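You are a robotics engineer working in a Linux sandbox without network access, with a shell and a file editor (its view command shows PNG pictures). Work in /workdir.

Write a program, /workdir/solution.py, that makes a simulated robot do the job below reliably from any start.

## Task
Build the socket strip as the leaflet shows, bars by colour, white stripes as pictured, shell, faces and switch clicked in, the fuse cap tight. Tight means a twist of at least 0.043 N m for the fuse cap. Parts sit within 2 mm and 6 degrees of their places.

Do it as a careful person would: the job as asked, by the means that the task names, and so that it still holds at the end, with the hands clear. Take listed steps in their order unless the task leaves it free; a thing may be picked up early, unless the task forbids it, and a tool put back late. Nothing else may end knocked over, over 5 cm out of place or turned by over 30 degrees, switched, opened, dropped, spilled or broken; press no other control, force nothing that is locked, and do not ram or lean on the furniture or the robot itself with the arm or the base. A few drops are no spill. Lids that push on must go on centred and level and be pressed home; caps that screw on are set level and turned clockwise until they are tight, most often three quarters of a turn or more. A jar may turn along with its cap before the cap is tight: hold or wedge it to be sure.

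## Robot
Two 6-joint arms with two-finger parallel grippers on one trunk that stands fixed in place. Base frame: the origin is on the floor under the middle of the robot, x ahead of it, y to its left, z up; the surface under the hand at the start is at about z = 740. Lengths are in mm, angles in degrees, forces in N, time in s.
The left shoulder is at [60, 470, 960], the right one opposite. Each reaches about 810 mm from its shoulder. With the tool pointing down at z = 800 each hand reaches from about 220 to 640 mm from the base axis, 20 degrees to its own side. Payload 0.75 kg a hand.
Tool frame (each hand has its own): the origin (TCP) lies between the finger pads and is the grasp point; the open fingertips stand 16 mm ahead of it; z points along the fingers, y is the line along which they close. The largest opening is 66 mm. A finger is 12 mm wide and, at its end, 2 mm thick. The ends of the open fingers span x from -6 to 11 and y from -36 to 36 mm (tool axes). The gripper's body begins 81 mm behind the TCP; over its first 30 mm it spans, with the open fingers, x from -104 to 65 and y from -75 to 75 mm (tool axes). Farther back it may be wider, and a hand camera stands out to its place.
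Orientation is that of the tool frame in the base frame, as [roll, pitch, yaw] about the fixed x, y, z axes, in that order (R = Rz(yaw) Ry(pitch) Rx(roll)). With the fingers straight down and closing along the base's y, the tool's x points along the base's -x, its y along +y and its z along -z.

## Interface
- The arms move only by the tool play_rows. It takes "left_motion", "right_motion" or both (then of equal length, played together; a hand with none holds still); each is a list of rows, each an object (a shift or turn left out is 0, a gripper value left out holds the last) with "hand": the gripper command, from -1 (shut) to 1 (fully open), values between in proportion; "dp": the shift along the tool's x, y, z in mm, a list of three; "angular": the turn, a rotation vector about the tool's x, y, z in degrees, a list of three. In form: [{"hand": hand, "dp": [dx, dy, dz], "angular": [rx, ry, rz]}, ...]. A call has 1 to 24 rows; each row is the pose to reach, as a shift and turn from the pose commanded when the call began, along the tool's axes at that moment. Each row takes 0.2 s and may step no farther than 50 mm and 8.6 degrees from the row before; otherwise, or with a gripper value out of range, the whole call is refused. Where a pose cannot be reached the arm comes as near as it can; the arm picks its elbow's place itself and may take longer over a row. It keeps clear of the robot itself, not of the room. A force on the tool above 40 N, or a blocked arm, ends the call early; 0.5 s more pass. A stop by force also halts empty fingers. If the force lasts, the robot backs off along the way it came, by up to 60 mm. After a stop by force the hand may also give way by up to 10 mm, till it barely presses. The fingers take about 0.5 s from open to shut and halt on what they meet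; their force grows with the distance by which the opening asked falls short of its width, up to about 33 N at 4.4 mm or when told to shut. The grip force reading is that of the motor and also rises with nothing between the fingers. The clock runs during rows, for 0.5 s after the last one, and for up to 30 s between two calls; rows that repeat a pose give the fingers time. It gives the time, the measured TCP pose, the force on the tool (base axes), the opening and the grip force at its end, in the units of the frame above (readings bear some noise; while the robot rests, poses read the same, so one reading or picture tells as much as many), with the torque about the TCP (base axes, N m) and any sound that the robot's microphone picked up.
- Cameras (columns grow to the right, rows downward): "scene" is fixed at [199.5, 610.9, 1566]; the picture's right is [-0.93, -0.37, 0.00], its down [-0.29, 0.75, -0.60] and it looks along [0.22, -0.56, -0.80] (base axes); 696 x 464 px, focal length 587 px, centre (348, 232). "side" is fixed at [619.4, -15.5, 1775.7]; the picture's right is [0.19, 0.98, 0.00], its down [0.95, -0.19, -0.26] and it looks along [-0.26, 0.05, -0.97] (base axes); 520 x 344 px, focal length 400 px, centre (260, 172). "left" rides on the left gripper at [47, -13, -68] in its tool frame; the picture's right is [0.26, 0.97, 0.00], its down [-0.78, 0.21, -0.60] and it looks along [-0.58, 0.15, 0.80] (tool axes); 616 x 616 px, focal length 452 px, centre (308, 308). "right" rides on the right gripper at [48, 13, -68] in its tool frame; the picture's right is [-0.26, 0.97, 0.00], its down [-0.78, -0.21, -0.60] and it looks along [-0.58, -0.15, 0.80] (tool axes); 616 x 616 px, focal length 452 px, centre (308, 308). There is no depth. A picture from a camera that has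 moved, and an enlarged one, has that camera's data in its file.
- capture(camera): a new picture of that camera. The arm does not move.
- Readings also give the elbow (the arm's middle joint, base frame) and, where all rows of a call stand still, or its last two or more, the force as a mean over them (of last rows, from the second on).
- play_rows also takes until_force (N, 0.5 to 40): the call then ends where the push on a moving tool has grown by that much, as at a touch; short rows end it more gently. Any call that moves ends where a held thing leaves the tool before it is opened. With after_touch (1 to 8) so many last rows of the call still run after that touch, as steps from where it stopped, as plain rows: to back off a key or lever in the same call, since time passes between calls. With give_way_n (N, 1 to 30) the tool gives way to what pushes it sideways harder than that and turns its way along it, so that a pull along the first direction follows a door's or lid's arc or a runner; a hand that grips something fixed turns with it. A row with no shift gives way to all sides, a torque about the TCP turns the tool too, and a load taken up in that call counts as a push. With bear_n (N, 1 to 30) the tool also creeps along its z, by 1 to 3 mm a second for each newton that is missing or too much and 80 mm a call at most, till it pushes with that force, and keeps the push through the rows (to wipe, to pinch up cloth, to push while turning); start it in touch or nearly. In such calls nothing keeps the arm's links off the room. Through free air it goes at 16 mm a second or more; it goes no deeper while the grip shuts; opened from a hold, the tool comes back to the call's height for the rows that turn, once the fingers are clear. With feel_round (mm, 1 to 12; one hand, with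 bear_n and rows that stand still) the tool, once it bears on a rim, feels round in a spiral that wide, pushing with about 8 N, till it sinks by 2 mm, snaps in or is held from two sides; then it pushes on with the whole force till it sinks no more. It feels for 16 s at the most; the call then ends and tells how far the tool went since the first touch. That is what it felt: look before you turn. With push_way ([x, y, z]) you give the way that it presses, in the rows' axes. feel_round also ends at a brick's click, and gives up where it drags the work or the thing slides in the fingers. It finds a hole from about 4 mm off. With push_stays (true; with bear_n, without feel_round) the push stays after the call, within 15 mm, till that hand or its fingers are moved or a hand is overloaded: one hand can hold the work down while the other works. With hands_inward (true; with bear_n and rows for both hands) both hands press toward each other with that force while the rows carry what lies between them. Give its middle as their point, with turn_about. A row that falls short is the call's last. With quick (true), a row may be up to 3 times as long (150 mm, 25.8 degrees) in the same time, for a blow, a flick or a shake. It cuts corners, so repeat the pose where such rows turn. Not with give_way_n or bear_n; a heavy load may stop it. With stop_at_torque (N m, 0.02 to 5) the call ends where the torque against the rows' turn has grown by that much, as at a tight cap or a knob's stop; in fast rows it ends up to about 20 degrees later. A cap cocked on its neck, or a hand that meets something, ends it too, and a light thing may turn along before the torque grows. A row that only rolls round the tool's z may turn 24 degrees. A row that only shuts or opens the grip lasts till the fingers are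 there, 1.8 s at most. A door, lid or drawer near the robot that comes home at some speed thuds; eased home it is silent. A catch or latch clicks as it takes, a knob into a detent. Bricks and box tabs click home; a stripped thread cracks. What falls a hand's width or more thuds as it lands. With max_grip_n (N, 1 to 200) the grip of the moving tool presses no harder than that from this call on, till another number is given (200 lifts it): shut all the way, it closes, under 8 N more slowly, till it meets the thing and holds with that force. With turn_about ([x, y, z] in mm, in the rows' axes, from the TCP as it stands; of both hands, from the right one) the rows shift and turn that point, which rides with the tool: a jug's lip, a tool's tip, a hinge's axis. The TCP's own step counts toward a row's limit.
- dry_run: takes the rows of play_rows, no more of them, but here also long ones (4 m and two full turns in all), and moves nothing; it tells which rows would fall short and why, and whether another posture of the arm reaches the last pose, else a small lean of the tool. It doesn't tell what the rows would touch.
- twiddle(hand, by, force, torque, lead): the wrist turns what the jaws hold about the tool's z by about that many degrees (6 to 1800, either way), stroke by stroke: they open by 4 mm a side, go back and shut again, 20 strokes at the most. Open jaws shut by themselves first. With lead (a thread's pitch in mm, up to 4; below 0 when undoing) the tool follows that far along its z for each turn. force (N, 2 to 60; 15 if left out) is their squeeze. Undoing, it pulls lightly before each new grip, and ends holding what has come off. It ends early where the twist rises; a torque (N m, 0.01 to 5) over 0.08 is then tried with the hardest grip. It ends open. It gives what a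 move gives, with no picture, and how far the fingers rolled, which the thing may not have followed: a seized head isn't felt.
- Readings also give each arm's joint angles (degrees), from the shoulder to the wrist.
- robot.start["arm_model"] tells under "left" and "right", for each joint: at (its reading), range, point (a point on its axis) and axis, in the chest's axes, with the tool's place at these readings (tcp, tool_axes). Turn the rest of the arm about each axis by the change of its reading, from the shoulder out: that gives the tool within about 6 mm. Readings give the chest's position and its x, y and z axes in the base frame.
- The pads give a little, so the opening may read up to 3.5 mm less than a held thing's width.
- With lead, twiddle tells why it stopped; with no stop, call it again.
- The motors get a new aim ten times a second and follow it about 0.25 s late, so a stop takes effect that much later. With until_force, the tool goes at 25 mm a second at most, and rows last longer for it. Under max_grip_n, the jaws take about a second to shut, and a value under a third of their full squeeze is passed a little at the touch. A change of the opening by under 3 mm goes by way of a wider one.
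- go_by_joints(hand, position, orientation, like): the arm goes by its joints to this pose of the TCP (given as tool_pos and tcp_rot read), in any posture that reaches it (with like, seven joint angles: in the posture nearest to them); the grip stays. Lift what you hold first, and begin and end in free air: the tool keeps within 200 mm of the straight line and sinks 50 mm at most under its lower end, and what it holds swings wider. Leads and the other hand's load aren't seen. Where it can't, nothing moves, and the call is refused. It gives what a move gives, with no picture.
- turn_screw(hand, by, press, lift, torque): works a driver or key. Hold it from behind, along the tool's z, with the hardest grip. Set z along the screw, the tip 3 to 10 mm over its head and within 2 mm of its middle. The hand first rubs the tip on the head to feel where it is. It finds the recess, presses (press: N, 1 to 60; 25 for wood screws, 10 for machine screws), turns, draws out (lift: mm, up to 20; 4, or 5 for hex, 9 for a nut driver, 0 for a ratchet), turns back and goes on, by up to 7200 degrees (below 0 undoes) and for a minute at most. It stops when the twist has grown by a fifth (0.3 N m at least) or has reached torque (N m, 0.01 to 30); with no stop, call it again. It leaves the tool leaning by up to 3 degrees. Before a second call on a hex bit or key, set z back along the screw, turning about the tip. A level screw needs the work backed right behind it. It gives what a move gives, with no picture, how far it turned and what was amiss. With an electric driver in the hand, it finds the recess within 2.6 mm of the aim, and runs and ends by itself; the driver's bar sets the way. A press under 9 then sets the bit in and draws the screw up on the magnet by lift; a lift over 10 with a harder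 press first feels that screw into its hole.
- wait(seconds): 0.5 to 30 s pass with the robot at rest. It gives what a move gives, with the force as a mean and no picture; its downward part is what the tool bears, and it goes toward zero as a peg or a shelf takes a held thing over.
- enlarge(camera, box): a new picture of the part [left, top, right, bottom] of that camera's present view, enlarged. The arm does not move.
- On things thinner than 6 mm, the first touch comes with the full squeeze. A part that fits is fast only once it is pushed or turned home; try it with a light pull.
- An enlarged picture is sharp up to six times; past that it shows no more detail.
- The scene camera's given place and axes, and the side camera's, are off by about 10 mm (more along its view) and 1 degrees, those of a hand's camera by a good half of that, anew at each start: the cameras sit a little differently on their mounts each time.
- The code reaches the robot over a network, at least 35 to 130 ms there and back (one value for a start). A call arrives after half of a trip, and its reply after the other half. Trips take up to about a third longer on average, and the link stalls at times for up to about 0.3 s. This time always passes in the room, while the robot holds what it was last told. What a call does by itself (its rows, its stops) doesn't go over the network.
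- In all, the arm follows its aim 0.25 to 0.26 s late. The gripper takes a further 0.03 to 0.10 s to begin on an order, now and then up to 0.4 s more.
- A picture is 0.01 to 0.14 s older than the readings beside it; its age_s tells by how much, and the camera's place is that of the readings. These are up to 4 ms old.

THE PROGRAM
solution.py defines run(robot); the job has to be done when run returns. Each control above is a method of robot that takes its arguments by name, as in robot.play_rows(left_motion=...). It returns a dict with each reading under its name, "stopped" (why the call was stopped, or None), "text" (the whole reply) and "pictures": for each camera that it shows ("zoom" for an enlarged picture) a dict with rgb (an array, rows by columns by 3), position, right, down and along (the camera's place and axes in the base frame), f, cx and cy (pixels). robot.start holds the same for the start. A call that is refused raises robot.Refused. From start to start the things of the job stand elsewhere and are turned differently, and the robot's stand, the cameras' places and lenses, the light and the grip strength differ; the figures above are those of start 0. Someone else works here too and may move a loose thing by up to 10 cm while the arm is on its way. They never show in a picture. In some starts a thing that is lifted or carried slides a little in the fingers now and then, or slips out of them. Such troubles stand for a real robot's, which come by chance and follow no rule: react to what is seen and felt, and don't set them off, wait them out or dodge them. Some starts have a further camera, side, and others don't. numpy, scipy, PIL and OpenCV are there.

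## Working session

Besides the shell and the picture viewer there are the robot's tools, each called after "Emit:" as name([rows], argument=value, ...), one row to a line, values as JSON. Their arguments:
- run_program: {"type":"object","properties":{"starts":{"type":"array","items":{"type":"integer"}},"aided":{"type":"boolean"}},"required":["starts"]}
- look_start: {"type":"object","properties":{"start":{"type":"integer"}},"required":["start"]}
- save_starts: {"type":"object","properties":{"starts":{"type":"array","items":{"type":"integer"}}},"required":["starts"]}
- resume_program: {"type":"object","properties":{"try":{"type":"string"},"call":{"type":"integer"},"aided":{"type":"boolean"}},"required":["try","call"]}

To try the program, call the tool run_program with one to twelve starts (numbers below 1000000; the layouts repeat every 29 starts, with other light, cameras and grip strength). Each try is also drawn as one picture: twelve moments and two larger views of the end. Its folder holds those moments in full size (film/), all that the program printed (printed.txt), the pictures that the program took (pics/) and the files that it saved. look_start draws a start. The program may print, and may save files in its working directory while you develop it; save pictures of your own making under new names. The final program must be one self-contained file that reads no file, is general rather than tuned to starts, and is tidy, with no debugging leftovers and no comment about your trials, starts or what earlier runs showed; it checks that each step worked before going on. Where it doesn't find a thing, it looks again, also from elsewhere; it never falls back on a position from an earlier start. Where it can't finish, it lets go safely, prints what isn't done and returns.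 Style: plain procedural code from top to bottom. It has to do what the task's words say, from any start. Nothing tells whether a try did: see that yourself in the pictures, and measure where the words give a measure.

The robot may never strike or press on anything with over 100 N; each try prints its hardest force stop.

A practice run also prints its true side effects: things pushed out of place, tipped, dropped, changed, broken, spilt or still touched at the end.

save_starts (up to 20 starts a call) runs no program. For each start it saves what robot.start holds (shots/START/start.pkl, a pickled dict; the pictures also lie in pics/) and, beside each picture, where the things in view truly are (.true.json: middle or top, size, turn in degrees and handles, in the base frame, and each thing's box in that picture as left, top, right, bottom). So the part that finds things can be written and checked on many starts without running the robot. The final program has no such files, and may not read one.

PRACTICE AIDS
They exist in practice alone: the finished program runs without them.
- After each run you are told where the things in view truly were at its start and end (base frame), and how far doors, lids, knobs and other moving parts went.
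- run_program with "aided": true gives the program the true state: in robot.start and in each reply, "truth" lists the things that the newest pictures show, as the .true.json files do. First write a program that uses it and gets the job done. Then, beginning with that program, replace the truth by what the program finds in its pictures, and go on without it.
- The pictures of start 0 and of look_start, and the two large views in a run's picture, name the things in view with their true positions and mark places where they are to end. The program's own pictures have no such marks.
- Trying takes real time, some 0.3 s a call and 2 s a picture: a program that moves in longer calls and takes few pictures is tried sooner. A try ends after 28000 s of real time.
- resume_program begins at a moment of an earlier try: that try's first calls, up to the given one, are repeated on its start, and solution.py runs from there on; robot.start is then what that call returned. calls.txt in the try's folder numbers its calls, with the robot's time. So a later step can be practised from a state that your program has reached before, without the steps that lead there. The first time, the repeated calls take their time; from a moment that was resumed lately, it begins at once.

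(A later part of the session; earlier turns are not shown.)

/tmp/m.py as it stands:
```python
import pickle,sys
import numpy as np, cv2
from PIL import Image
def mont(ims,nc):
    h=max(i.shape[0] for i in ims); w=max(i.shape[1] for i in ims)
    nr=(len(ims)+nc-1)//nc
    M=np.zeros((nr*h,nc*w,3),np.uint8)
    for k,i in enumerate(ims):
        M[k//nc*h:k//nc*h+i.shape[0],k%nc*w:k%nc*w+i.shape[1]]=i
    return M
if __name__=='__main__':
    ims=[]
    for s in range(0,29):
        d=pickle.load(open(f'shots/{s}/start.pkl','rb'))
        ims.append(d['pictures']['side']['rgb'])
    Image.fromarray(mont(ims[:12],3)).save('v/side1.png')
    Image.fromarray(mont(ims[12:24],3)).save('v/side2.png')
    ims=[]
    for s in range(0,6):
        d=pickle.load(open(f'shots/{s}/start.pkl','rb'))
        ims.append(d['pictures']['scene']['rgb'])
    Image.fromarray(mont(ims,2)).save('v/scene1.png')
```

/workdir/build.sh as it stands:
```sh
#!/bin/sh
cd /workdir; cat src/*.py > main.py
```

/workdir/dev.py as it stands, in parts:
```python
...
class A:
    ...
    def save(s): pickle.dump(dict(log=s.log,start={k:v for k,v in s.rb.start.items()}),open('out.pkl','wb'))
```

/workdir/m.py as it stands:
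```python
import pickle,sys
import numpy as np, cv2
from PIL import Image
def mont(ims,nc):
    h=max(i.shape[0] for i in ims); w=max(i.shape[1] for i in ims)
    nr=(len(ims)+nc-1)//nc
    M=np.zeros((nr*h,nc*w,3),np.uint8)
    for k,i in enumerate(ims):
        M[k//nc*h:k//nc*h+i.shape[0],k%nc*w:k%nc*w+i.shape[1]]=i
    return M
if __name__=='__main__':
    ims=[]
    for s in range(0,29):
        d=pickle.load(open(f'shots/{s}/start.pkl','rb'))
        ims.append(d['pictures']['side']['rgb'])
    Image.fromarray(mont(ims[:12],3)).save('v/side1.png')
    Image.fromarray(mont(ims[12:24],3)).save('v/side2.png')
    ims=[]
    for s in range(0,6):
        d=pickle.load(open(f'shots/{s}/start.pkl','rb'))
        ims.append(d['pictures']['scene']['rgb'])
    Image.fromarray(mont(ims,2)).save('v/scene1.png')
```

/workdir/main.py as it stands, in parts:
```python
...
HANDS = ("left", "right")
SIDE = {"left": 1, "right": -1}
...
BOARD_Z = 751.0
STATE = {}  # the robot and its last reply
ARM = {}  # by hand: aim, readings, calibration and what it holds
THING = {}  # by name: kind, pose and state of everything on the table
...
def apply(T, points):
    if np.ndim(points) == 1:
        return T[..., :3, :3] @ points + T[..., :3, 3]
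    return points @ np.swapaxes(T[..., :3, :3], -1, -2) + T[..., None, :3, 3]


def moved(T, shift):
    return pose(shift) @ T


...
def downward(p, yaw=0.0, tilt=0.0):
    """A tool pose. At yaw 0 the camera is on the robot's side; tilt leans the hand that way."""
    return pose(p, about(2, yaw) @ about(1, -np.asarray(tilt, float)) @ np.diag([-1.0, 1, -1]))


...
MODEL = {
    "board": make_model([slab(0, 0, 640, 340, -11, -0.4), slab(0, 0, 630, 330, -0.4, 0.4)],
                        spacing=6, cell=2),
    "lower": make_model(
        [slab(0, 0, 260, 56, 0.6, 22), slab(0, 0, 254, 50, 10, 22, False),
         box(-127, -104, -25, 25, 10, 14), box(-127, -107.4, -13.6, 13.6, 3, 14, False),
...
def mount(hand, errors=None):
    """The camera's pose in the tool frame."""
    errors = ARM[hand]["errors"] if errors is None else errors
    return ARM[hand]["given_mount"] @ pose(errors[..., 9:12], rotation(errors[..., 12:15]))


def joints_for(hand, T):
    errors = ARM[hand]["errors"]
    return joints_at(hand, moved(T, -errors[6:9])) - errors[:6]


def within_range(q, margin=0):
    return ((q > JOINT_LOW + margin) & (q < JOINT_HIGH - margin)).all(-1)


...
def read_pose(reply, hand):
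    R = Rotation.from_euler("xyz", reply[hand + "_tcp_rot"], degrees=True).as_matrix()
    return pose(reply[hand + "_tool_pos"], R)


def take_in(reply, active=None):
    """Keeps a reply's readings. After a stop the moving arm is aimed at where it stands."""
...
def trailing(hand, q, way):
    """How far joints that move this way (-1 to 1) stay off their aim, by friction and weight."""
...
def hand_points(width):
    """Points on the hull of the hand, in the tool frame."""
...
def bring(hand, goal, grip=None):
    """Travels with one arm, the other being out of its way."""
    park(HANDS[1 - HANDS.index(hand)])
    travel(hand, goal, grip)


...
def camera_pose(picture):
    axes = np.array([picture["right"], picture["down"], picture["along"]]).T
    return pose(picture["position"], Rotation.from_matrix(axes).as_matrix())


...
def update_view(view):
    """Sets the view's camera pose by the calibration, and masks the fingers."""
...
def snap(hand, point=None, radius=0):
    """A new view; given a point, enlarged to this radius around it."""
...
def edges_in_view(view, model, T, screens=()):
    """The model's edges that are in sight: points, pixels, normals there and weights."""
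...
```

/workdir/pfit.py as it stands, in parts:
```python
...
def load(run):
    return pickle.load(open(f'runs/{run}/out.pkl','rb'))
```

View /workdir/start0/pics/000_scene.png

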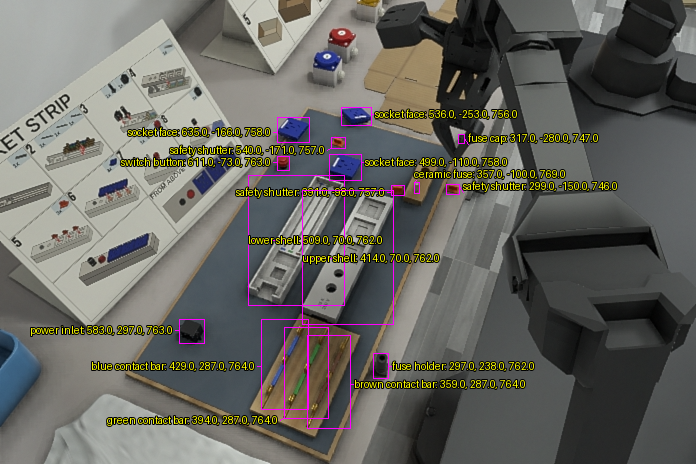

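View /workdir/start0/pics/000_left.png

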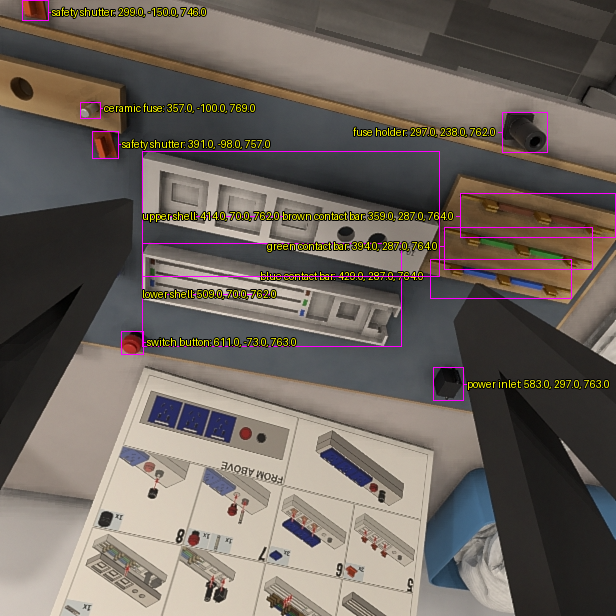

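View /workdir/v/leaf0.png

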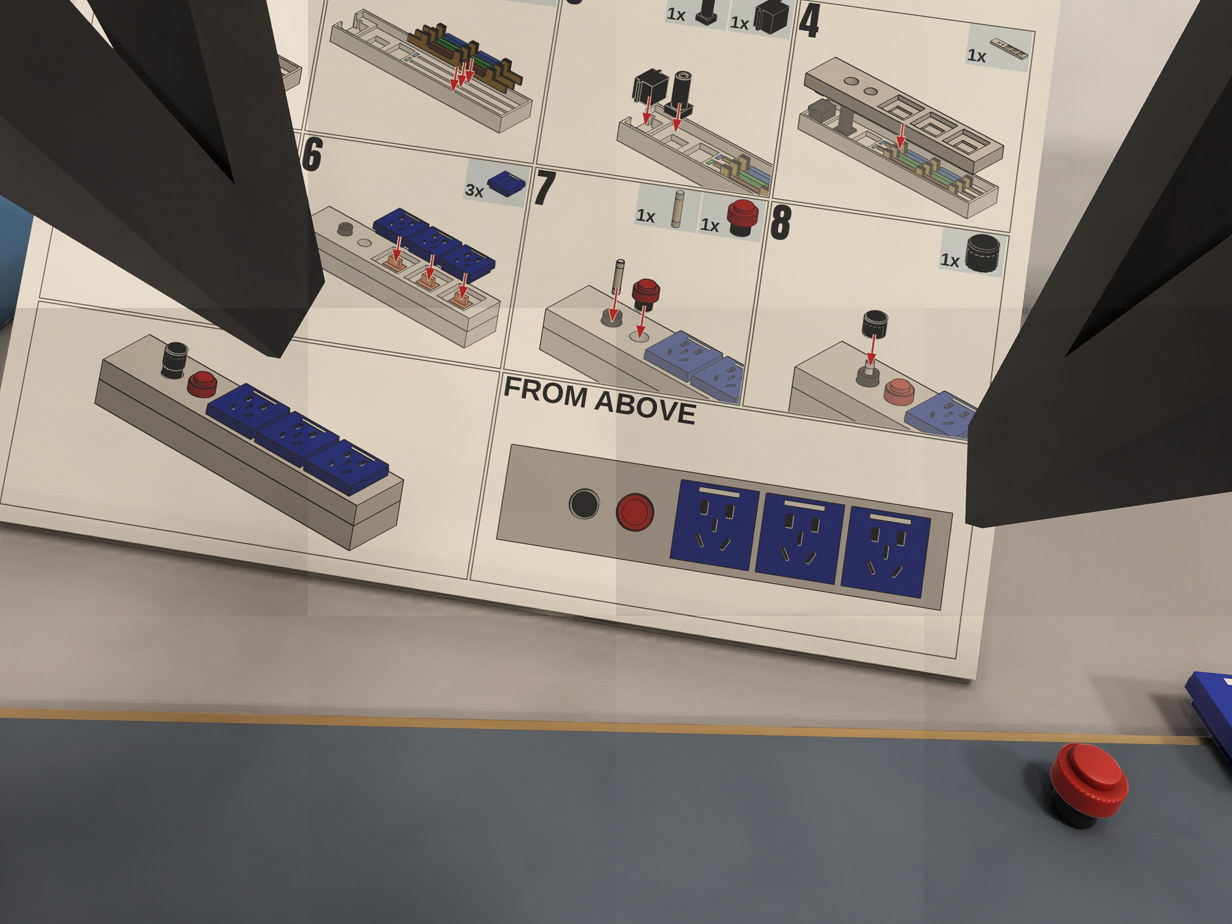

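```bash
cd /workdir && cat shots/0/pics/*left*.true.json | head -c 3500; ls shots/0 shots/0/pics; cat runs/009_start0/calls.txt | head -20; cat pfit.py | head -40
```

```text
{"time_s": 0.0, "things": [{"name": "lower shell", "centre": [509.0, 70.0, 762.0], "size": [260.0, 56.0, 22.0], "yaw": -90.0, "tilt": 0, "foot_top_z": [751.0, 773.0], "box": [142, 243, 401, 346]}, {"name": "brown contact bar", "centre": [359.0, 287.0, 764.0], "size": [150.0, 5.0, 22.0], "yaw": -90.0, "tilt": 0, "foot_top_z": [753.0, 775.0], "box": [460, 193, 615, 237]}, {"name": "green contact bar", "centre": [394.0, 287.0, 764.0], "size": [150.0, 5.0, 22.0], "yaw": -90.0, "tilt": 0, "foot_top_z": [753.0, 775.0], "box": [444, 227, 592, 269]}, {"name": "blue contact bar", "centre": [429.0, 287.0, 764.0], "size": [150.0, 5.0, 22.0], "yaw": -90.0, "tilt": 0, "foot_top_z": [753.0, 775.0], "box": [430, 259, 571, 298]}, {"name": "power inlet", "centre": [583.0, 297.0, 763.0], "size": [22.0, 34.0, 24.0], "yaw": -90.0, "tilt": 0, "foot_top_z": [751.0, 775.0], "box": [433, 367, 463, 400]}, {"name": "fuse holder", "centre": [297.0, 238.0, 762.0], "size": [20.0, 20.0, 45.0], "yaw": -165.0, "tilt": 0, "foot_top_z": [740.0, 785.0], "box": [502, 112, 547, 152]}, {"name": "ceramic fuse", "centre": [357.0, -100.0, 769.0], "size": [6.0, 6.0, 32.0], "yaw": -90.0, "tilt": 0, "foot_top_z": [753.0, 785.0], "box": [80, 102, 100, 118]}, {"name": "safety shutter", "centre": [540.0, -171.0, 757.0], "size": [22.0, 16.0, 13.0], "yaw": -3.0, "tilt": 0, "foot_top_z": [751.0, 764.0]}, {"name": "safety shutter", "centre": [391.0, -98.0, 757.0], "size": [22.0, 16.0, 13.0], "yaw": -166.0, "tilt": 0, "foot_top_z": [751.0, 764.0], "box": [92, 131, 118, 158]}, {"name": "safety shutter", "centre": [299.0, -150.0, 746.0], "size": [22.0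, 16.0, 13.0], "yaw": 5.0, "tilt": 0, "foot_top_z": [740.0, 753.0], "box": [22, 0, 48, 20]}, {"name": "upper shell", "centre": [414.0, 70.0, 762.0], "size": [260.0, 56.0, 23.0], "yaw": -90.0, "tilt": 0, "foot_top_z": [751.0, 774.0], "box": [142, 151, 439, 276]}, {"name": "switch button", "centre": [611.0, -73.0, 763.0], "size": [22.0, 22.0, 25.0], "yaw": -140.0, "tilt": 0, "foot_top_z": [751.0, 776.0], "box": [121, 331, 143, 354]}, {"name": "fuse cap", "centre": [317.0, -280.0, 747.0], "size": [18.0, 18.0, 15.0], "yaw": -151.0, "tilt": 0, "foot_top_z": [740.0, 755.0]}, {"name": "socket face", "centre": [499.0, -110.0, 758.0], "size": [46.0, 46.0, 15.0], "yaw": -90.0, "tilt": 0, "foot_top_z": [751.0, 766.0]}, {"name": "socket face", "centre": [536.0, -253.0, 756.0], "size": [46.0, 46.0, 15.0], "yaw": 47.0, "tilt": 18, "foot_top_z": [739.0, 773.0]}, {"name": "socket face", "centre": [635.0, -166.0, 758.0], "size": [46.0, 46.0, 15.0], "yaw": -95.0, "tilt": 0, "foot_top_z": [751.0, 766.0]}]}shots/0:
pics
start.pkl

shots/0/pics:
000_left.json
000_left.png
000_left.true.json
000_right.json
000_right.png
000_right.true.json
000_scene.json
000_scene.png
000_scene.true.json
000_side.json
000_side.png
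000_side.true.json
1 1.7 s go_by_joints
2 4.7 s go_by_joints
3 4.8 s capture
4 5.9 s go_by_joints
5 5.9 s capture
6 7.0 s go_by_joints
7 7.0 s capture
8 8.3 s go_by_joints
9 8.3 s capture
10 9.4 s go_by_joints
11 9.5 s capture
12 11.0 s go_by_joints
13 11.1 s capture
14 13.2 s go_by_joints
15 13.3 s capture
16 15.2 s go_by_joints
17 15.3 s capture
18 17.1 s go_by_joints
19 17.1 s capture
20 18.8 s go_by_joints
from vis import *
from m import mont
from PIL import Image
def place(prims,marks,ID):
    P=np.zeros((len(ID),3))
    for k in np.unique(ID[:,0]).astype(int):
        s=ID[:,0]==k
        if k>=0: lo,hi=prims[k][2:]; P[s]=(lo+hi)/2+ID[s,1:]*(hi-lo)/2
        else: x,y,sx,sy,z,t=marks[-1-k]; P[s]=[x,y,z]+(ID[s,1:]*[sx/2,sy/2,0])@Rz(t).T
    return P
def pfit(build,par,views,Ts,its=6,step=1.5,cell=.5,sched=((1,4),(0,4),(0,3)),frees=None,psig=2,sig=(30,30,30,20,20,20)):
    names=list(par); par=dict(par); frees=frees or [None]*len(views)
    for it in range(its):
        prims,marks=build(**par); m=make_model(prims,marks,step,cell)
        A=np.eye(len(names))/psig**2; b=np.zeros(len(names)); scs=[]
        for k,v in enumerate(views):
            Ts[k],sc,f=fit(v,m,Ts[k],sched if it<its-2 else sched[-1:],free=frees[k],sig=sig); scs.append(sc)
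            if f is None: continue
            P0=place(prims,marks,f['ID'])
            Jp=np.stack([(f['Jt']*((place(*build(**{**par,n:par[n]+.01}),f['ID'])-P0)/.01@Ts[k][:3,:3].T)).sum(1) for n in names],1)
            w=f['w']; J=f['J']; Hi=inv(J.T@(J*w[:,None])+np.diag(1/np.array(sig)**2)); C=Jp.T@(J*w[:,None])
            A+=Jp.T@(Jp*w[:,None])-C@Hi@C.T; b+=Jp.T@(w*f['res'])
        x=np.linalg.solve(A,b)
        for n,d in zip(names,x): par[n]+=1.5*d
    sd=np.sqrt(np.diag(inv(A)))
    print(' '.join(f'{n}={par[n]:.2f}'+('?' if s>.3 else '') for n,s in zip(names,sd))); print(np.array(scs))
    return par,m,Ts
def load(run):
    return pickle.load(open(f'runs/{run}/out.pkl','rb'))
```

```bash
cd /workdir && cat > a.py <<'E'
import json,glob,numpy as np
allp=[]
for s in range(29):
    th={}
    for f in glob.glob(f'shots/{s}/pics/*.true.json'):
        for t in json.load(open(f))['things']: th[(t['name'],tuple(t['centre']))]=t
    g=lambda n:[t for t in th.values() if t['name'].startswith(n)]
    f=lambda n:' '.join('(%d,%d,%d|%d%s)'%(*t['centre'],t['yaw'],'T%d'%t['tilt'] if t['tilt'] else '') for t in g(n))
    print(s,len(th),'L',f('lower'),'U',f('upper'),'g',f('green'),'F',f('ceramic'))
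    allp+=[t['centre'] for t in th.values()]
allp=np.array(allp); print(allp.min(0),allp.max(0))
print(set(t['name'] for t in th.values()))
E
python a.py; python -c "
import pickle
d=pickle.load(open('/workdir/shots/3/start.pkl','rb')); print(d.keys()); print(d['left_tool_pos'],d['left_tcp_rot'],d['right_tool_pos'],d['right_tcp_rot'])"
```

```text
0 16 L (509,70,762|-90) U (414,70,762|-90) g (394,287,764|-90) F (357,-100,769|-90)
1 16 L (502,67,762|-89) U (407,65,762|-89) g (384,282,764|-89) F (352,-105,769|-89)
2 16 L (509,70,762|-90) U (414,70,762|-90) g (394,287,764|-90) F (357,-100,769|-90)
3 16 L (459,120,762|-90) U (364,120,762|-90) g (344,337,764|-90) F (307,-50,769|-90)
4 16 L (509,70,762|-90) U (414,70,762|-90) g (394,287,764|-90) F (357,-100,769|-90)
5 16 L (509,70,762|-90) U (405,54,762|79) g (394,287,764|-90) F (357,-100,769|-90)
6 16 L (509,70,762|-90) U (414,70,762|-90) g (394,287,764|-90) F (357,-100,769|-90)
7 16 L (509,70,762|-90) U (414,70,762|-90) g (394,287,764|-90) F (357,-100,769|-90)
8 16 L (496,-35,762|85) U (414,-30,762|-90) g (394,187,764|-90) F (357,-200,769|-90)
9 16 L (459,70,762|-90) U (364,70,762|-90) g (344,287,764|-90) F (307,-100,769|-90)
10 16 L (582,54,762|-65) U (414,20,762|-90) g (394,237,764|-90) F (357,-150,769|-90)
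11 16 L (509,70,762|-90) U (414,70,762|-90) g (394,287,764|-90) F (357,-100,769|-90)
12 16 L (509,70,762|-90) U (414,70,762|-90) g (394,287,764|-90) F (357,-100,769|-90)
13 16 L (509,70,762|-90) U (414,70,762|-90) g (394,287,764|-90) F 
14 16 L (509,-30,762|-90) U (414,-30,762|-90) g (394,187,764|-90) F (357,-200,769|-90)
15 16 L (509,-30,762|-90) U (414,-30,762|-90) g (394,187,764|-90) F (357,-200,769|-90)
16 16 L (509,70,762|-90) U (414,70,762|-90) g (394,287,764|-90) F (357,-100,769|-90)
17 16 L (509,-30,762|-90) U (414,-30,762|-90) g (394,187,764|-90) F (357,-200,769|-90)
18 16 L (509,70,762|-90) U (414,70,762|-90) g (394,287,764|-90) F (357,-100,769|-90)
19 16 L (509,120,762|-90) U (414,120,762|-90) g (394,337,764|-90) F (357,-50,769|-90)
20 16 L (509,-30,762|-90) U (383,-34,762|-99) g (394,187,764|-90) F (357,-200,769|-90)
21 16 L (509,70,762|-90) U (414,70,762|-90) g (394,287,764|-90) F (357,-100,769|-90)
22 16 L (509,20,762|-90) U (414,20,762|-90) g (394,237,764|-90) F (357,-150,769|-90)
23 16 L (509,70,762|-90) U (414,70,762|-90) g (394,287,764|-90) F (357,-100,769|-90)
24 16 L (509,20,762|-90) U (413,6,762|91) g (394,237,764|-90) F (357,-150,769|-90)
25 16 L (509,-30,762|-90) U (414,-30,762|-90) g (394,187,764|-90) F (357,-200,769|-90)
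26 16 L (509,70,762|-90) U (414,70,762|-90) g (394,287,764|-90) F (357,-100,769|-90)
27 16 L (509,20,762|-90) U (414,20,762|-90) g (394,237,764|-90) F (357,-150,769|-90)
28 16 L (509,20,762|-90) U (414,20,762|-90) g (394,237,764|-90) F (357,-150,769|-90)
[ 258. -383.  745.] [667. 369. 773.]
{'socket face', 'blue contact bar', 'switch button', 'fuse cap', 'lower shell', 'ceramic fuse', 'upper shell', 'power inlet', 'green contact bar', 'fuse holder', 'brown contact bar', 'safety shutter'}
dict_keys(['stopped', 'text', 'time_s', 'left_tool_pos', 'left_tcp_rot', 'left_wrist_force', 'left_wrist_torque', 'left_gripper_width', 'left_grasp_force', 'left_joint angles', 'left_elbow', 'right_tool_pos', 'right_tcp_rot', 'right_wrist_force', 'right_wrist_torque', 'right_gripper_width', 'right_grasp_force', 'right_joint angles', 'right_elbow', 'chest position', 'chest axes', 'pictures', 'arm_model'])
[320.7, 149.8, 1058.8] [179.1, -0.8, 179.9] [270.9, -102.6, 1070.2] [-178.9, -0.6, -179.8]
```

View /workdir/v/side1.png

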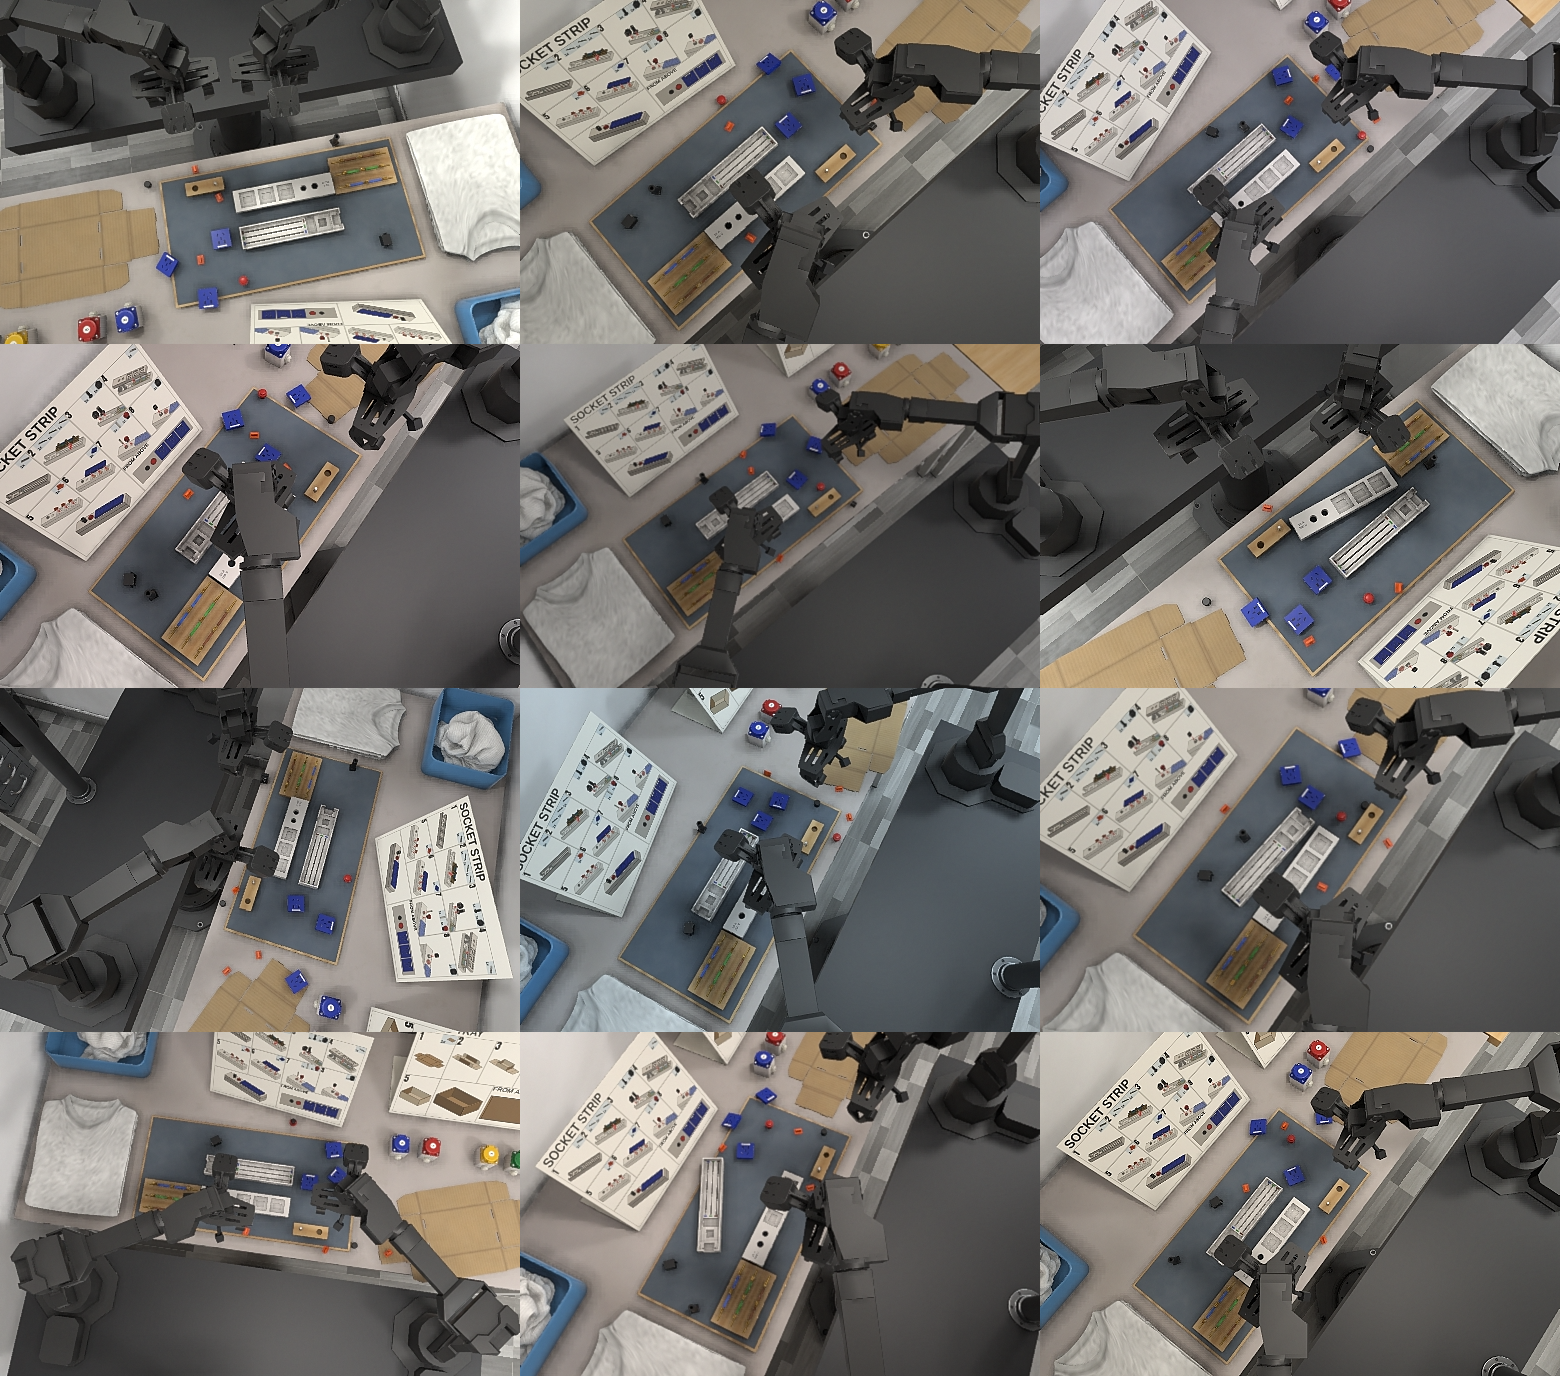

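```bash
cd /workdir && cat > src/50_survey.py <<'E'
# ---------------------------------------------------------------------------- survey

# Where the left hand's camera looks (x, y), from how far, and the tool's yaw and tilt.
SURVEY = ((450, 260, 400, 170, -32), (460, 70, 400, 160, -32), (460, 40, 330, 105, -20),
          (470, 60, 340, 40, -5), (470, 80, 360, -150, -10), (450, 60, 330, -105, -5))


def looking(hand, point, distance, yaw, tilt):
    """The tool pose that has the point in the middle of the picture."""
    T = downward(np.zeros(3), yaw, tilt)
    camera = T @ mount(hand)
    return moved(T, point - camera[..., :3, 2] * distance - camera[..., :3, 3])


def begin(robot):
    STATE["robot"] = robot
    for hand in HANDS:
        given = inv(read_pose(robot.start, hand)) @ camera_pose(robot.start["pictures"][hand])
        ARM[hand] = dict(errors=np.zeros(15), given_mount=given, way=np.zeros(6),
                         trail=np.zeros((2, 6)), held=None)
    take_in(robot.start)
    for hand in HANDS:
        q = ARM[hand]["q"]
        ARM[hand]["aim"] = q - trailing(hand, q, 0)


E
./build.sh; cat > a.py <<'E'
from main import *
import pickle
np.set_printoptions(precision=1,suppress=True,linewidth=160)
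class R: pass
r=R(); r.start=pickle.load(open('shots/0/start.pkl','rb')); begin(r)
for hand in HANDS:
    s=SIDE[hand]
    for x,y,d,yaw,tilt in SURVEY:
        T=looking(hand,np.array([x,s*y,BOARD_Z]),d,s*yaw,tilt); q=joints_for(hand,T)
        P=apply(T,hand_points(66))
        print(hand,q,within_range(q),'tcp',T[:3,3],'cam',(T@mount(hand))[:3,3],(T@mount(hand))[:3,2],'lo',P.min(0),'hi',P.max(0))
for s in (0,3,8,17):
    d=pickle.load(open(f'shots/{s}/start.pkl','rb'))
    print(d['left_tcp_rot'],d['left_joint angles'],d['right_tcp_rot'])
E
python a.py
```

```text
left [  25.2   -2.    97.6   -9.9   53.7 -161.2] True tcp [ 478.7  303.9 1063.2] cam [ 485.6  315.5 1145.5] [-0.1 -0.1 -1. ] lo [ 313.5  232.  1048.7] hi [ 506.2  393.2 1279.5]
left [  44.1   22.3   64.4  -13.9   64.3 -153.2] True tcp [ 495.9  108.2 1063.2] cam [ 504.7  118.4 1145.5] [-0.1 -0.1 -1. ] lo [ 333.7   42.6 1048.7] hi [ 526.9  208.1 1279.5]
left [ 43.8  59.3  11.2  10.2  92.1 150.8] False tcp [513.5 -14.4 985.5] cam [ 531.3  -32.2 1065. ] [-0.2  0.2 -1. ] lo [423.4 -60.9 969.9] hi [ 587.1  133.8 1217.3]
left [ 55.7  60.2  11.2   5.2 108.   97.4] False tcp [395.6 -53.5 968.8] cam [ 371.8  -89.8 1040. ] [ 0.3  0.4 -0.8] lo [ 329.2 -126.4  952.7] hi [ 501.8   41.5 1205.7]
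left [  34.    51.7   19.8   -9.2  103.8 -118.6] False tcp [552.  176.  997.1] cam [ 576.2  204.5 1071.6] [-0.3 -0.3 -0.9] lo [428.4  86.7 981.1] hi [ 612.5  249.7 1234.1]
left [ 37.9  26.3  72.   -4.6  83.7 -66.6] True tcp [446.  190.3 960.3] cam [ 444.6  233.8 1031.5] [ 0.  -0.5 -0.8] lo [362.9  70.8 944.2] hi [ 525.3  255.6 1197.2]
right [  25.    -1.9   97.6   -9.8   53.5 -161.3] True tcp [ 479.9 -304.4 1062.3] cam [ 486.  -315.8 1145.5] [-0.1  0.1 -1. ] lo [ 314.6 -393.7 1047.8] hi [ 507.3 -232.5 1278.6]
right [  43.9   22.4   64.4  -13.8   64.2 -153.3] True tcp [ 497.1 -108.6 1062.3] cam [ 505.1 -118.7 1145.5] [-0.1  0.1 -1. ] lo [ 334.8 -208.4 1047.8] hi [ 528.1  -42.9 1278.6]
right [ 43.8  59.5  11.2  10.2  92.  150.7] False tcp [514.3  15.  984.5] cam [ 531.7   32.3 1064.9] [-0.2 -0.2 -1. ] lo [ 424.2 -133.3  968.8] hi [ 587.9   61.4 1216.2]
right [ 55.8  60.4  11.2   5.2 107.8  97.4] False tcp [395.7  54.2 967.6] cam [ 371.9   90.2 1039.8] [ 0.3 -0.4 -0.8] lo [329.3 -40.7 951.5] hi [ 501.9  127.2 1204.5]
right [  33.9   51.    21.6   -9.2  102.8 -118.5] False tcp [ 552.2 -176.9  995.9] cam [ 576.2 -204.9 1071.5] [-0.3  0.3 -0.9] lo [ 428.5 -250.5  979.9] hi [ 612.6  -87.5 1232.9]
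right [ 37.8  26.2  72.4  -4.6  83.4 -66.6] True tcp [ 445.5 -190.9  959.1] cam [ 444.4 -234.  1031.3] [ 0.   0.5 -0.8] lo [ 362.4 -256.2  943. ] hi [ 524.9  -71.4 1196. ]
[178.9, -0.6, 179.8] [61.0, 21.6, 0.0, 55.6, 0.1, 104.1, 60.7] [-179.0, -0.6, -179.8]
[179.1, -0.8, 179.9] [50.8, 11.4, 0.0, 75.6, 0.1, 94.3, 50.6] [-178.9, -0.6, -179.8]
[178.9, -0.6, 179.7] [61.0, 20.5, 0.0, 62.1, 0.1, 98.7, 60.7] [-179.3, -0.8, -179.9]
[179.0, -0.8, 179.8] [55.6, 34.3, 0.0, 52.8, 0.1, 94.3, 55.4] [-179.3, -0.8, -179.9]
```

```bash
cd /workdir && cat > a.py <<'E'
from main import *
import pickle
np.set_printoptions(precision=1,suppress=True,linewidth=160)
class R: pass
r=R(); r.start=pickle.load(open('shots/0/start.pkl','rb')); begin(r)
S=((460, 50, 400, -35, 0),(440, 270, 390, -20, -20),(470, 60, 350, -105, -5),(470, 250, 400, -175, -32), (460, 60, 390, 170, -35), (440, 70, 340, 70, -12),(440, 80, 330, 30, 5))
for hand in HANDS[:1]:
    s=SIDE[hand]
    for x,y,d,yaw,tilt in S:
        T=looking(hand,np.array([x,s*y,BOARD_Z]),d,s*yaw,tilt); q=joints_for(hand,T)
        P=apply(T,hand_points(66))
        print(hand,q,within_range(q),'tcp',T[:3,3],'cam',(T@mount(hand))[:3,3],(T@mount(hand))[:3,2],'lo',P.min(0),'hi',P.max(0))
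for yaw in (50,70,90,110,130):
  for tilt in (-40,-25,-10,5,20):
    T=looking('left',np.array([450,80,BOARD_Z]),340,yaw,tilt); print(yaw,tilt,joints_for('left',T),T[:3,3])
E
python a.py
```

```text
left [57.9 12.  85.  -0.  83.  22.9] True tcp [ 282.4  115.5 1004.8] cam [ 236.2  132.5 1072.1] [ 0.6 -0.2 -0.8] lo [212.9  33.9 988.8] hi [ 383.4  194.9 1239.8]
left [ 34.3  12.8  78.9   5.1 107.6  15. ] True tcp [ 346.5  254.3 1042.6] cam [ 321.8  249.9 1122.1] [ 0.3  0.1 -1. ] lo [ 298.9  160.8 1026.9] hi [ 493.1  326.  1274.4]
left [ 35.5  28.   66.   -4.7  87.8 -69.3] True tcp [465.7 200.9 977.3] cam [ 464.3  244.3 1048.5] [ 0.  -0.5 -0.8] lo [382.5  81.3 961.2] hi [ 545.   266.2 1214.2]
left [  29.2    1.8   93.1  -20.2   59.4 -139.4] True tcp [ 486.4  299.9 1063.2] cam [ 490.1  312.8 1145.5] [-0.1 -0.2 -1. ] lo [ 321.5  216.9 1048.7] hi [ 511.8  374.1 1279.5]
left [  49.    19.6   71.4  -24.    62.7 -134.9] True tcp [ 472.2  105.3 1054. ] cam [ 474.9  117.6 1136.4] [-0.  -0.1 -1. ] lo [ 303.9   34.1 1039.9] hi [ 495.2  195.3 1264.9]
left [ 49.9  59.2  11.2  10.7 103.3 123. ] False tcp [441.7 -39.6 983. ] cam [ 442.4  -74.6 1058.7] [-0.   0.4 -0.9] lo [366.  -97.4 967. ] hi [ 530.5   93.2 1219.5]
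left [64.3 50.  34.7 -5.  95.6 93.8] True tcp [320.8 -32.2 935.5] cam [280.9 -69.8 998.3] [ 0.5  0.5 -0.7] lo [ 243.4 -117.9  918.8] hi [ 417.    44.1 1172.4]
50 -40 [ 30.5  60.5  11.2  42.4 109.9  94.9] [ 491.9   69.  1003.9]
50 -25 [ 41.1  58.2  11.2  26.4 108.1 100. ] [ 449.4   18.4 1000.1]
50 -10 [ 51.9  59.   11.2  10.3 107.4 105.2] [409.  -29.7 979.3]
50 5 [ 61.4  62.7  11.2  -4.9 107.8 110. ] [373.4 -72.1 943. ]
50 20 [ 69.   68.6  11.2 -18.5 109.2 114.2] [ 345.1 -105.9  893.5]
70 -40 [29.1 42.4 44.7 39.5 86.5 98.9] [ 493.1   84.  1003.9]
70 -25 [ 40.   57.7  11.2  23.9 101.  116.7] [ 470.5   21.9 1000.1]
70 -10 [ 49.8  59.6  11.2   8.9 104.  122.4] [449.  -37.2 979.3]
70 5 [ 57.7  63.8  11.2  -4.2 108.  126.5] [430.1 -89.1 943. ]
70 20 [ 63.5  69.5  11.2 -15.6 112.6 129.2] [ 415.  -130.5  893.5]
90 -40 [ 29.5  28.5  68.8  37.9  65.7 108.7] [ 489.1   98.5 1003.9]
90 -25 [ 39.5  48.   29.5  19.1  86.2 130.9] [ 489.1   32.4 1000.1]
90 -10 [ 47.3  59.9  11.2   6.9 101.4 139.1] [489.1 -30.4 979.3]
90 5 [ 53.2  64.5  11.2  -3.2 108.2 142.3] [489.1 -85.8 943. ]
90 20 [ 57.3  70.1  11.2 -11.8 115.2 143.8] [ 489.1 -129.8  893.5]
110 -40 [ 32.4  18.9  84.1  31.9  48.  126.9] [ 480.4  110.8 1003.9]
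110 -25 [ 39.6  40.   44.3  12.9  74.2 148.4] [ 503.    48.7 1000.1]
110 -10 [ 44.7  60.   11.2   4.3  99.7 155.8] [524.5 -10.4 979.3]
110 5 [ 48.3  64.9  11.2  -2.  108.5 157.7] [543.4 -62.4 943. ]
110 20 [ 50.7  70.4  11.2  -7.3 117.1 158.5] [ 558.5 -103.8  893.5]
130 -40 [ 37.8  12.6  93.4  13.6  35.4 159.4] [ 468.1  119.3 1003.9]
130 -25 [ 40.3  34.8  53.5   4.4  67.  169.5] [ 510.5   68.7 1000.1]
130 -10 [ 42.1  59.9  11.2   1.4  99.  172.4] [550.9  20.5 979.3]
130 5 [ 43.2  64.9  11.2  -0.6 108.8 173. ] [586.5 -21.8 943. ]
130 20 [ 44.   70.5  11.2  -2.3 118.2 173.2] [614.8 -55.6 893.5]
```

```bash
cd /workdir && python - <<'E'
import re
s=open('src/50_survey.py').read()
s=s.replace('''SURVEY = ((450, 260, 400, 170, -32), (460, 70, 400, 160, -32), (460, 40, 330, 105, -20),
          (470, 60, 340, 40, -5), (470, 80, 360, -150, -10), (450, 60, 330, -105, -5))''','''SURVEY = ((470, 50, 400, -35, 0), (440, 90, 330, 90, -37), (440, 270, 390, -20, -20),
          (470, 60, 350, -105, -5), (460, 60, 390, 170, -35), (480, 250, 400, -175, -30))''')
open('src/50_survey.py','w').write(s)
E
./build.sh; cat > solution.py <<'E'
import sys; sys.path.insert(0,'/workdir')
from main import *
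import main, pickle
def run(robot):
    begin(robot); V=[]; LOG=[]
    play0=main.play
    def play(hand,aims,grip=None,**o):
        r=play0(hand,aims,grip,**o); LOG.append((hand,np.array(aims),ARM[hand]['q'].copy(),r[hand+'_wrist_force'],r['time_s'])); return r
    main.play=play
    for hand in HANDS:
        s=SIDE[hand]
        for x,y,d,yaw,tilt in SURVEY:
            bring(hand,looking(hand,np.array([x,s*y,BOARD_Z]),d,s*yaw,tilt))
            v=snap(hand); V.append({k:v[k] for k in ('hand','f','width','centre','q')}); V[-1]['jpg']=cv2.imencode('.png',v['rgb'])[1]
    pickle.dump(dict(V=V,LOG=LOG,mount={h:ARM[h]['given_mount'] for h in HANDS}),open('out.pkl','wb'))
E
```

```text
(no output)
```

Emit:
run_program(starts=[0])

```text
start 0: the program ran to its end; ended at 49 s after 27 calls; force stops 0; side effects: none; picture: runs/010_start0/film.png
truly, at the start (base frame, mm): lower shell middle [509.0, 70.0, 762.0], turned -90.0 degrees; brown contact bar middle [359.0, 287.0, 764.0], turned -90.0 degrees; green contact bar middle [394.0, 287.0, 764.0], turned -90.0 degrees; blue contact bar middle [429.0, 287.0, 764.0], turned -90.0 degrees; power inlet middle [583.0, 297.0, 763.0], turned -90.0 degrees; fuse holder middle [297.0, 238.0, 762.0], turned -165.0 degrees; ceramic fuse middle [357.0, -100.0, 769.0], turned -90.0 degrees; safety shutter middle [540.0, -171.0, 757.0], turned -3.0 degrees; safety shutter middle [391.0, -98.0, 757.0], turned -166.0 degrees; safety shutter middle [299.0, -150.0, 746.0], turned 5.0 degrees; upper shell middle [414.0, 70.0, 762.0], turned -90.0 degrees; switch button middle [611.0, -73.0, 763.0], turned -140.0 degrees; fuse cap middle [317.0, -280.0, 747.0], turned -151.0 degrees; socket face middle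 [499.0, -110.0, 758.0], turned -90.0 degrees; socket face middle [536.0, -253.0, 756.0], turned 47.0 degrees; socket face middle [635.0, -166.0, 758.0], turned -95.0 degrees
truly, at the end (base frame, mm): lower shell middle [509.0, 70.0, 762.0], turned -90.0 degrees; brown contact bar middle [359.0, 287.0, 764.0], turned -90.0 degrees; green contact bar middle [394.0, 287.0, 764.0], turned -90.0 degrees; blue contact bar middle [429.0, 287.0, 764.0], turned -90.0 degrees; power inlet middle [583.0, 297.0, 763.0], turned -90.0 degrees; fuse holder middle [297.0, 238.0, 762.0], turned -165.0 degrees; ceramic fuse middle [357.0, -100.0, 769.0], turned -90.0 degrees; safety shutter middle [540.0, -171.0, 757.0], turned -3.0 degrees; safety shutter middle [391.0, -98.0, 757.0], turned -166.0 degrees; safety shutter middle [299.0, -150.0, 746.0], turned 5.0 degrees; upper shell middle [414.0, 70.0, 762.0], turned -90.0 degrees; switch button middle [611.0, -73.0, 763.0], turned -140.0 degrees; fuse cap middle [317.0, -280.0, 747.0], turned -151.0 degrees; socket face middle [499.0, -110.0, 758.0], turned -90.0 degrees; socket face middle [536.0, -253.0, 756.0], turned 47.0 degrees; socket face middle [635.0, -166.0, 758.0], turned -95.0 degrees
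```

```bash
cd /workdir && cat > d.py <<'E'
from main import *
import main, pickle, glob, json, time
from m import mont
from PIL import Image
np.set_printoptions(precision=2,suppress=True,linewidth=170)
def load(run):
    d=pickle.load(open(glob.glob(f'runs/{run}/out.pkl')[0],'rb'))
    for h in HANDS: ARM[h]=dict(errors=np.zeros(15),given_mount=d['mount'][h],way=np.zeros(6),trail=np.zeros((2,6)),held=None,width=66)
    THING.clear()
    for v in d['V']: v['rgb']=cv2.imdecode(v.pop('jpg'),1); update_view(v)
    return d
def draw(view,model,T,im=None,col=(255,0,255),screens=()):
    im=view['rgb'].copy() if im is None else im
    for u in edges_in_view(view,MODEL[model] if isinstance(model,str) else model,T,screens)[1]: cv2.circle(im,(int(u[0]*8),int(u[1]*8)),5,col,-1,cv2.LINE_AA,3)
    return im
def show(ims,nc,name='a',scale=1):
    M=mont(ims,nc)
    if scale!=1: M=cv2.resize(M,None,fx=scale,fy=scale,interpolation=cv2.INTER_AREA)
    Image.fromarray(M).save(f'v/{name}.png')
def truth(s):
    th={}
    for f in glob.glob(f'shots/{s%29}/pics/*.true.json'):
        for t in json.load(open(f))['things']: th[(t['name'],tuple(t['centre']))]=t
    return list(th.values())
E
python -c "
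from d import *
d=load('010_start0'); show([v['rgb'] for v in d['V']],4,scale=.6)"; cat runs/010_start0/calls.txt | head -30 | tr '\n' ';'
```

```text
1 2.8 s play_rows;2 4.6 s play_rows;3 4.7 s capture;4 9.1 s play_rows;5 9.1 s capture;6 13.5 s play_rows;7 13.6 s capture;8 16.8 s play_rows;9 16.9 s capture;10 20.3 s play_rows;11 20.3 s capture;12 22.3 s play_rows;13 22.4 s capture;14 27.0 s play_rows;15 28.2 s play_rows;16 30.9 s play_rows;17 31.0 s capture;18 35.4 s play_rows;19 35.4 s capture;20 39.9 s play_rows;21 39.9 s capture;22 43.1 s play_rows;23 43.2 s capture;24 46.6 s play_rows;25 46.6 s capture;26 48.6 s play_rows;27 48.7 s capture;
```

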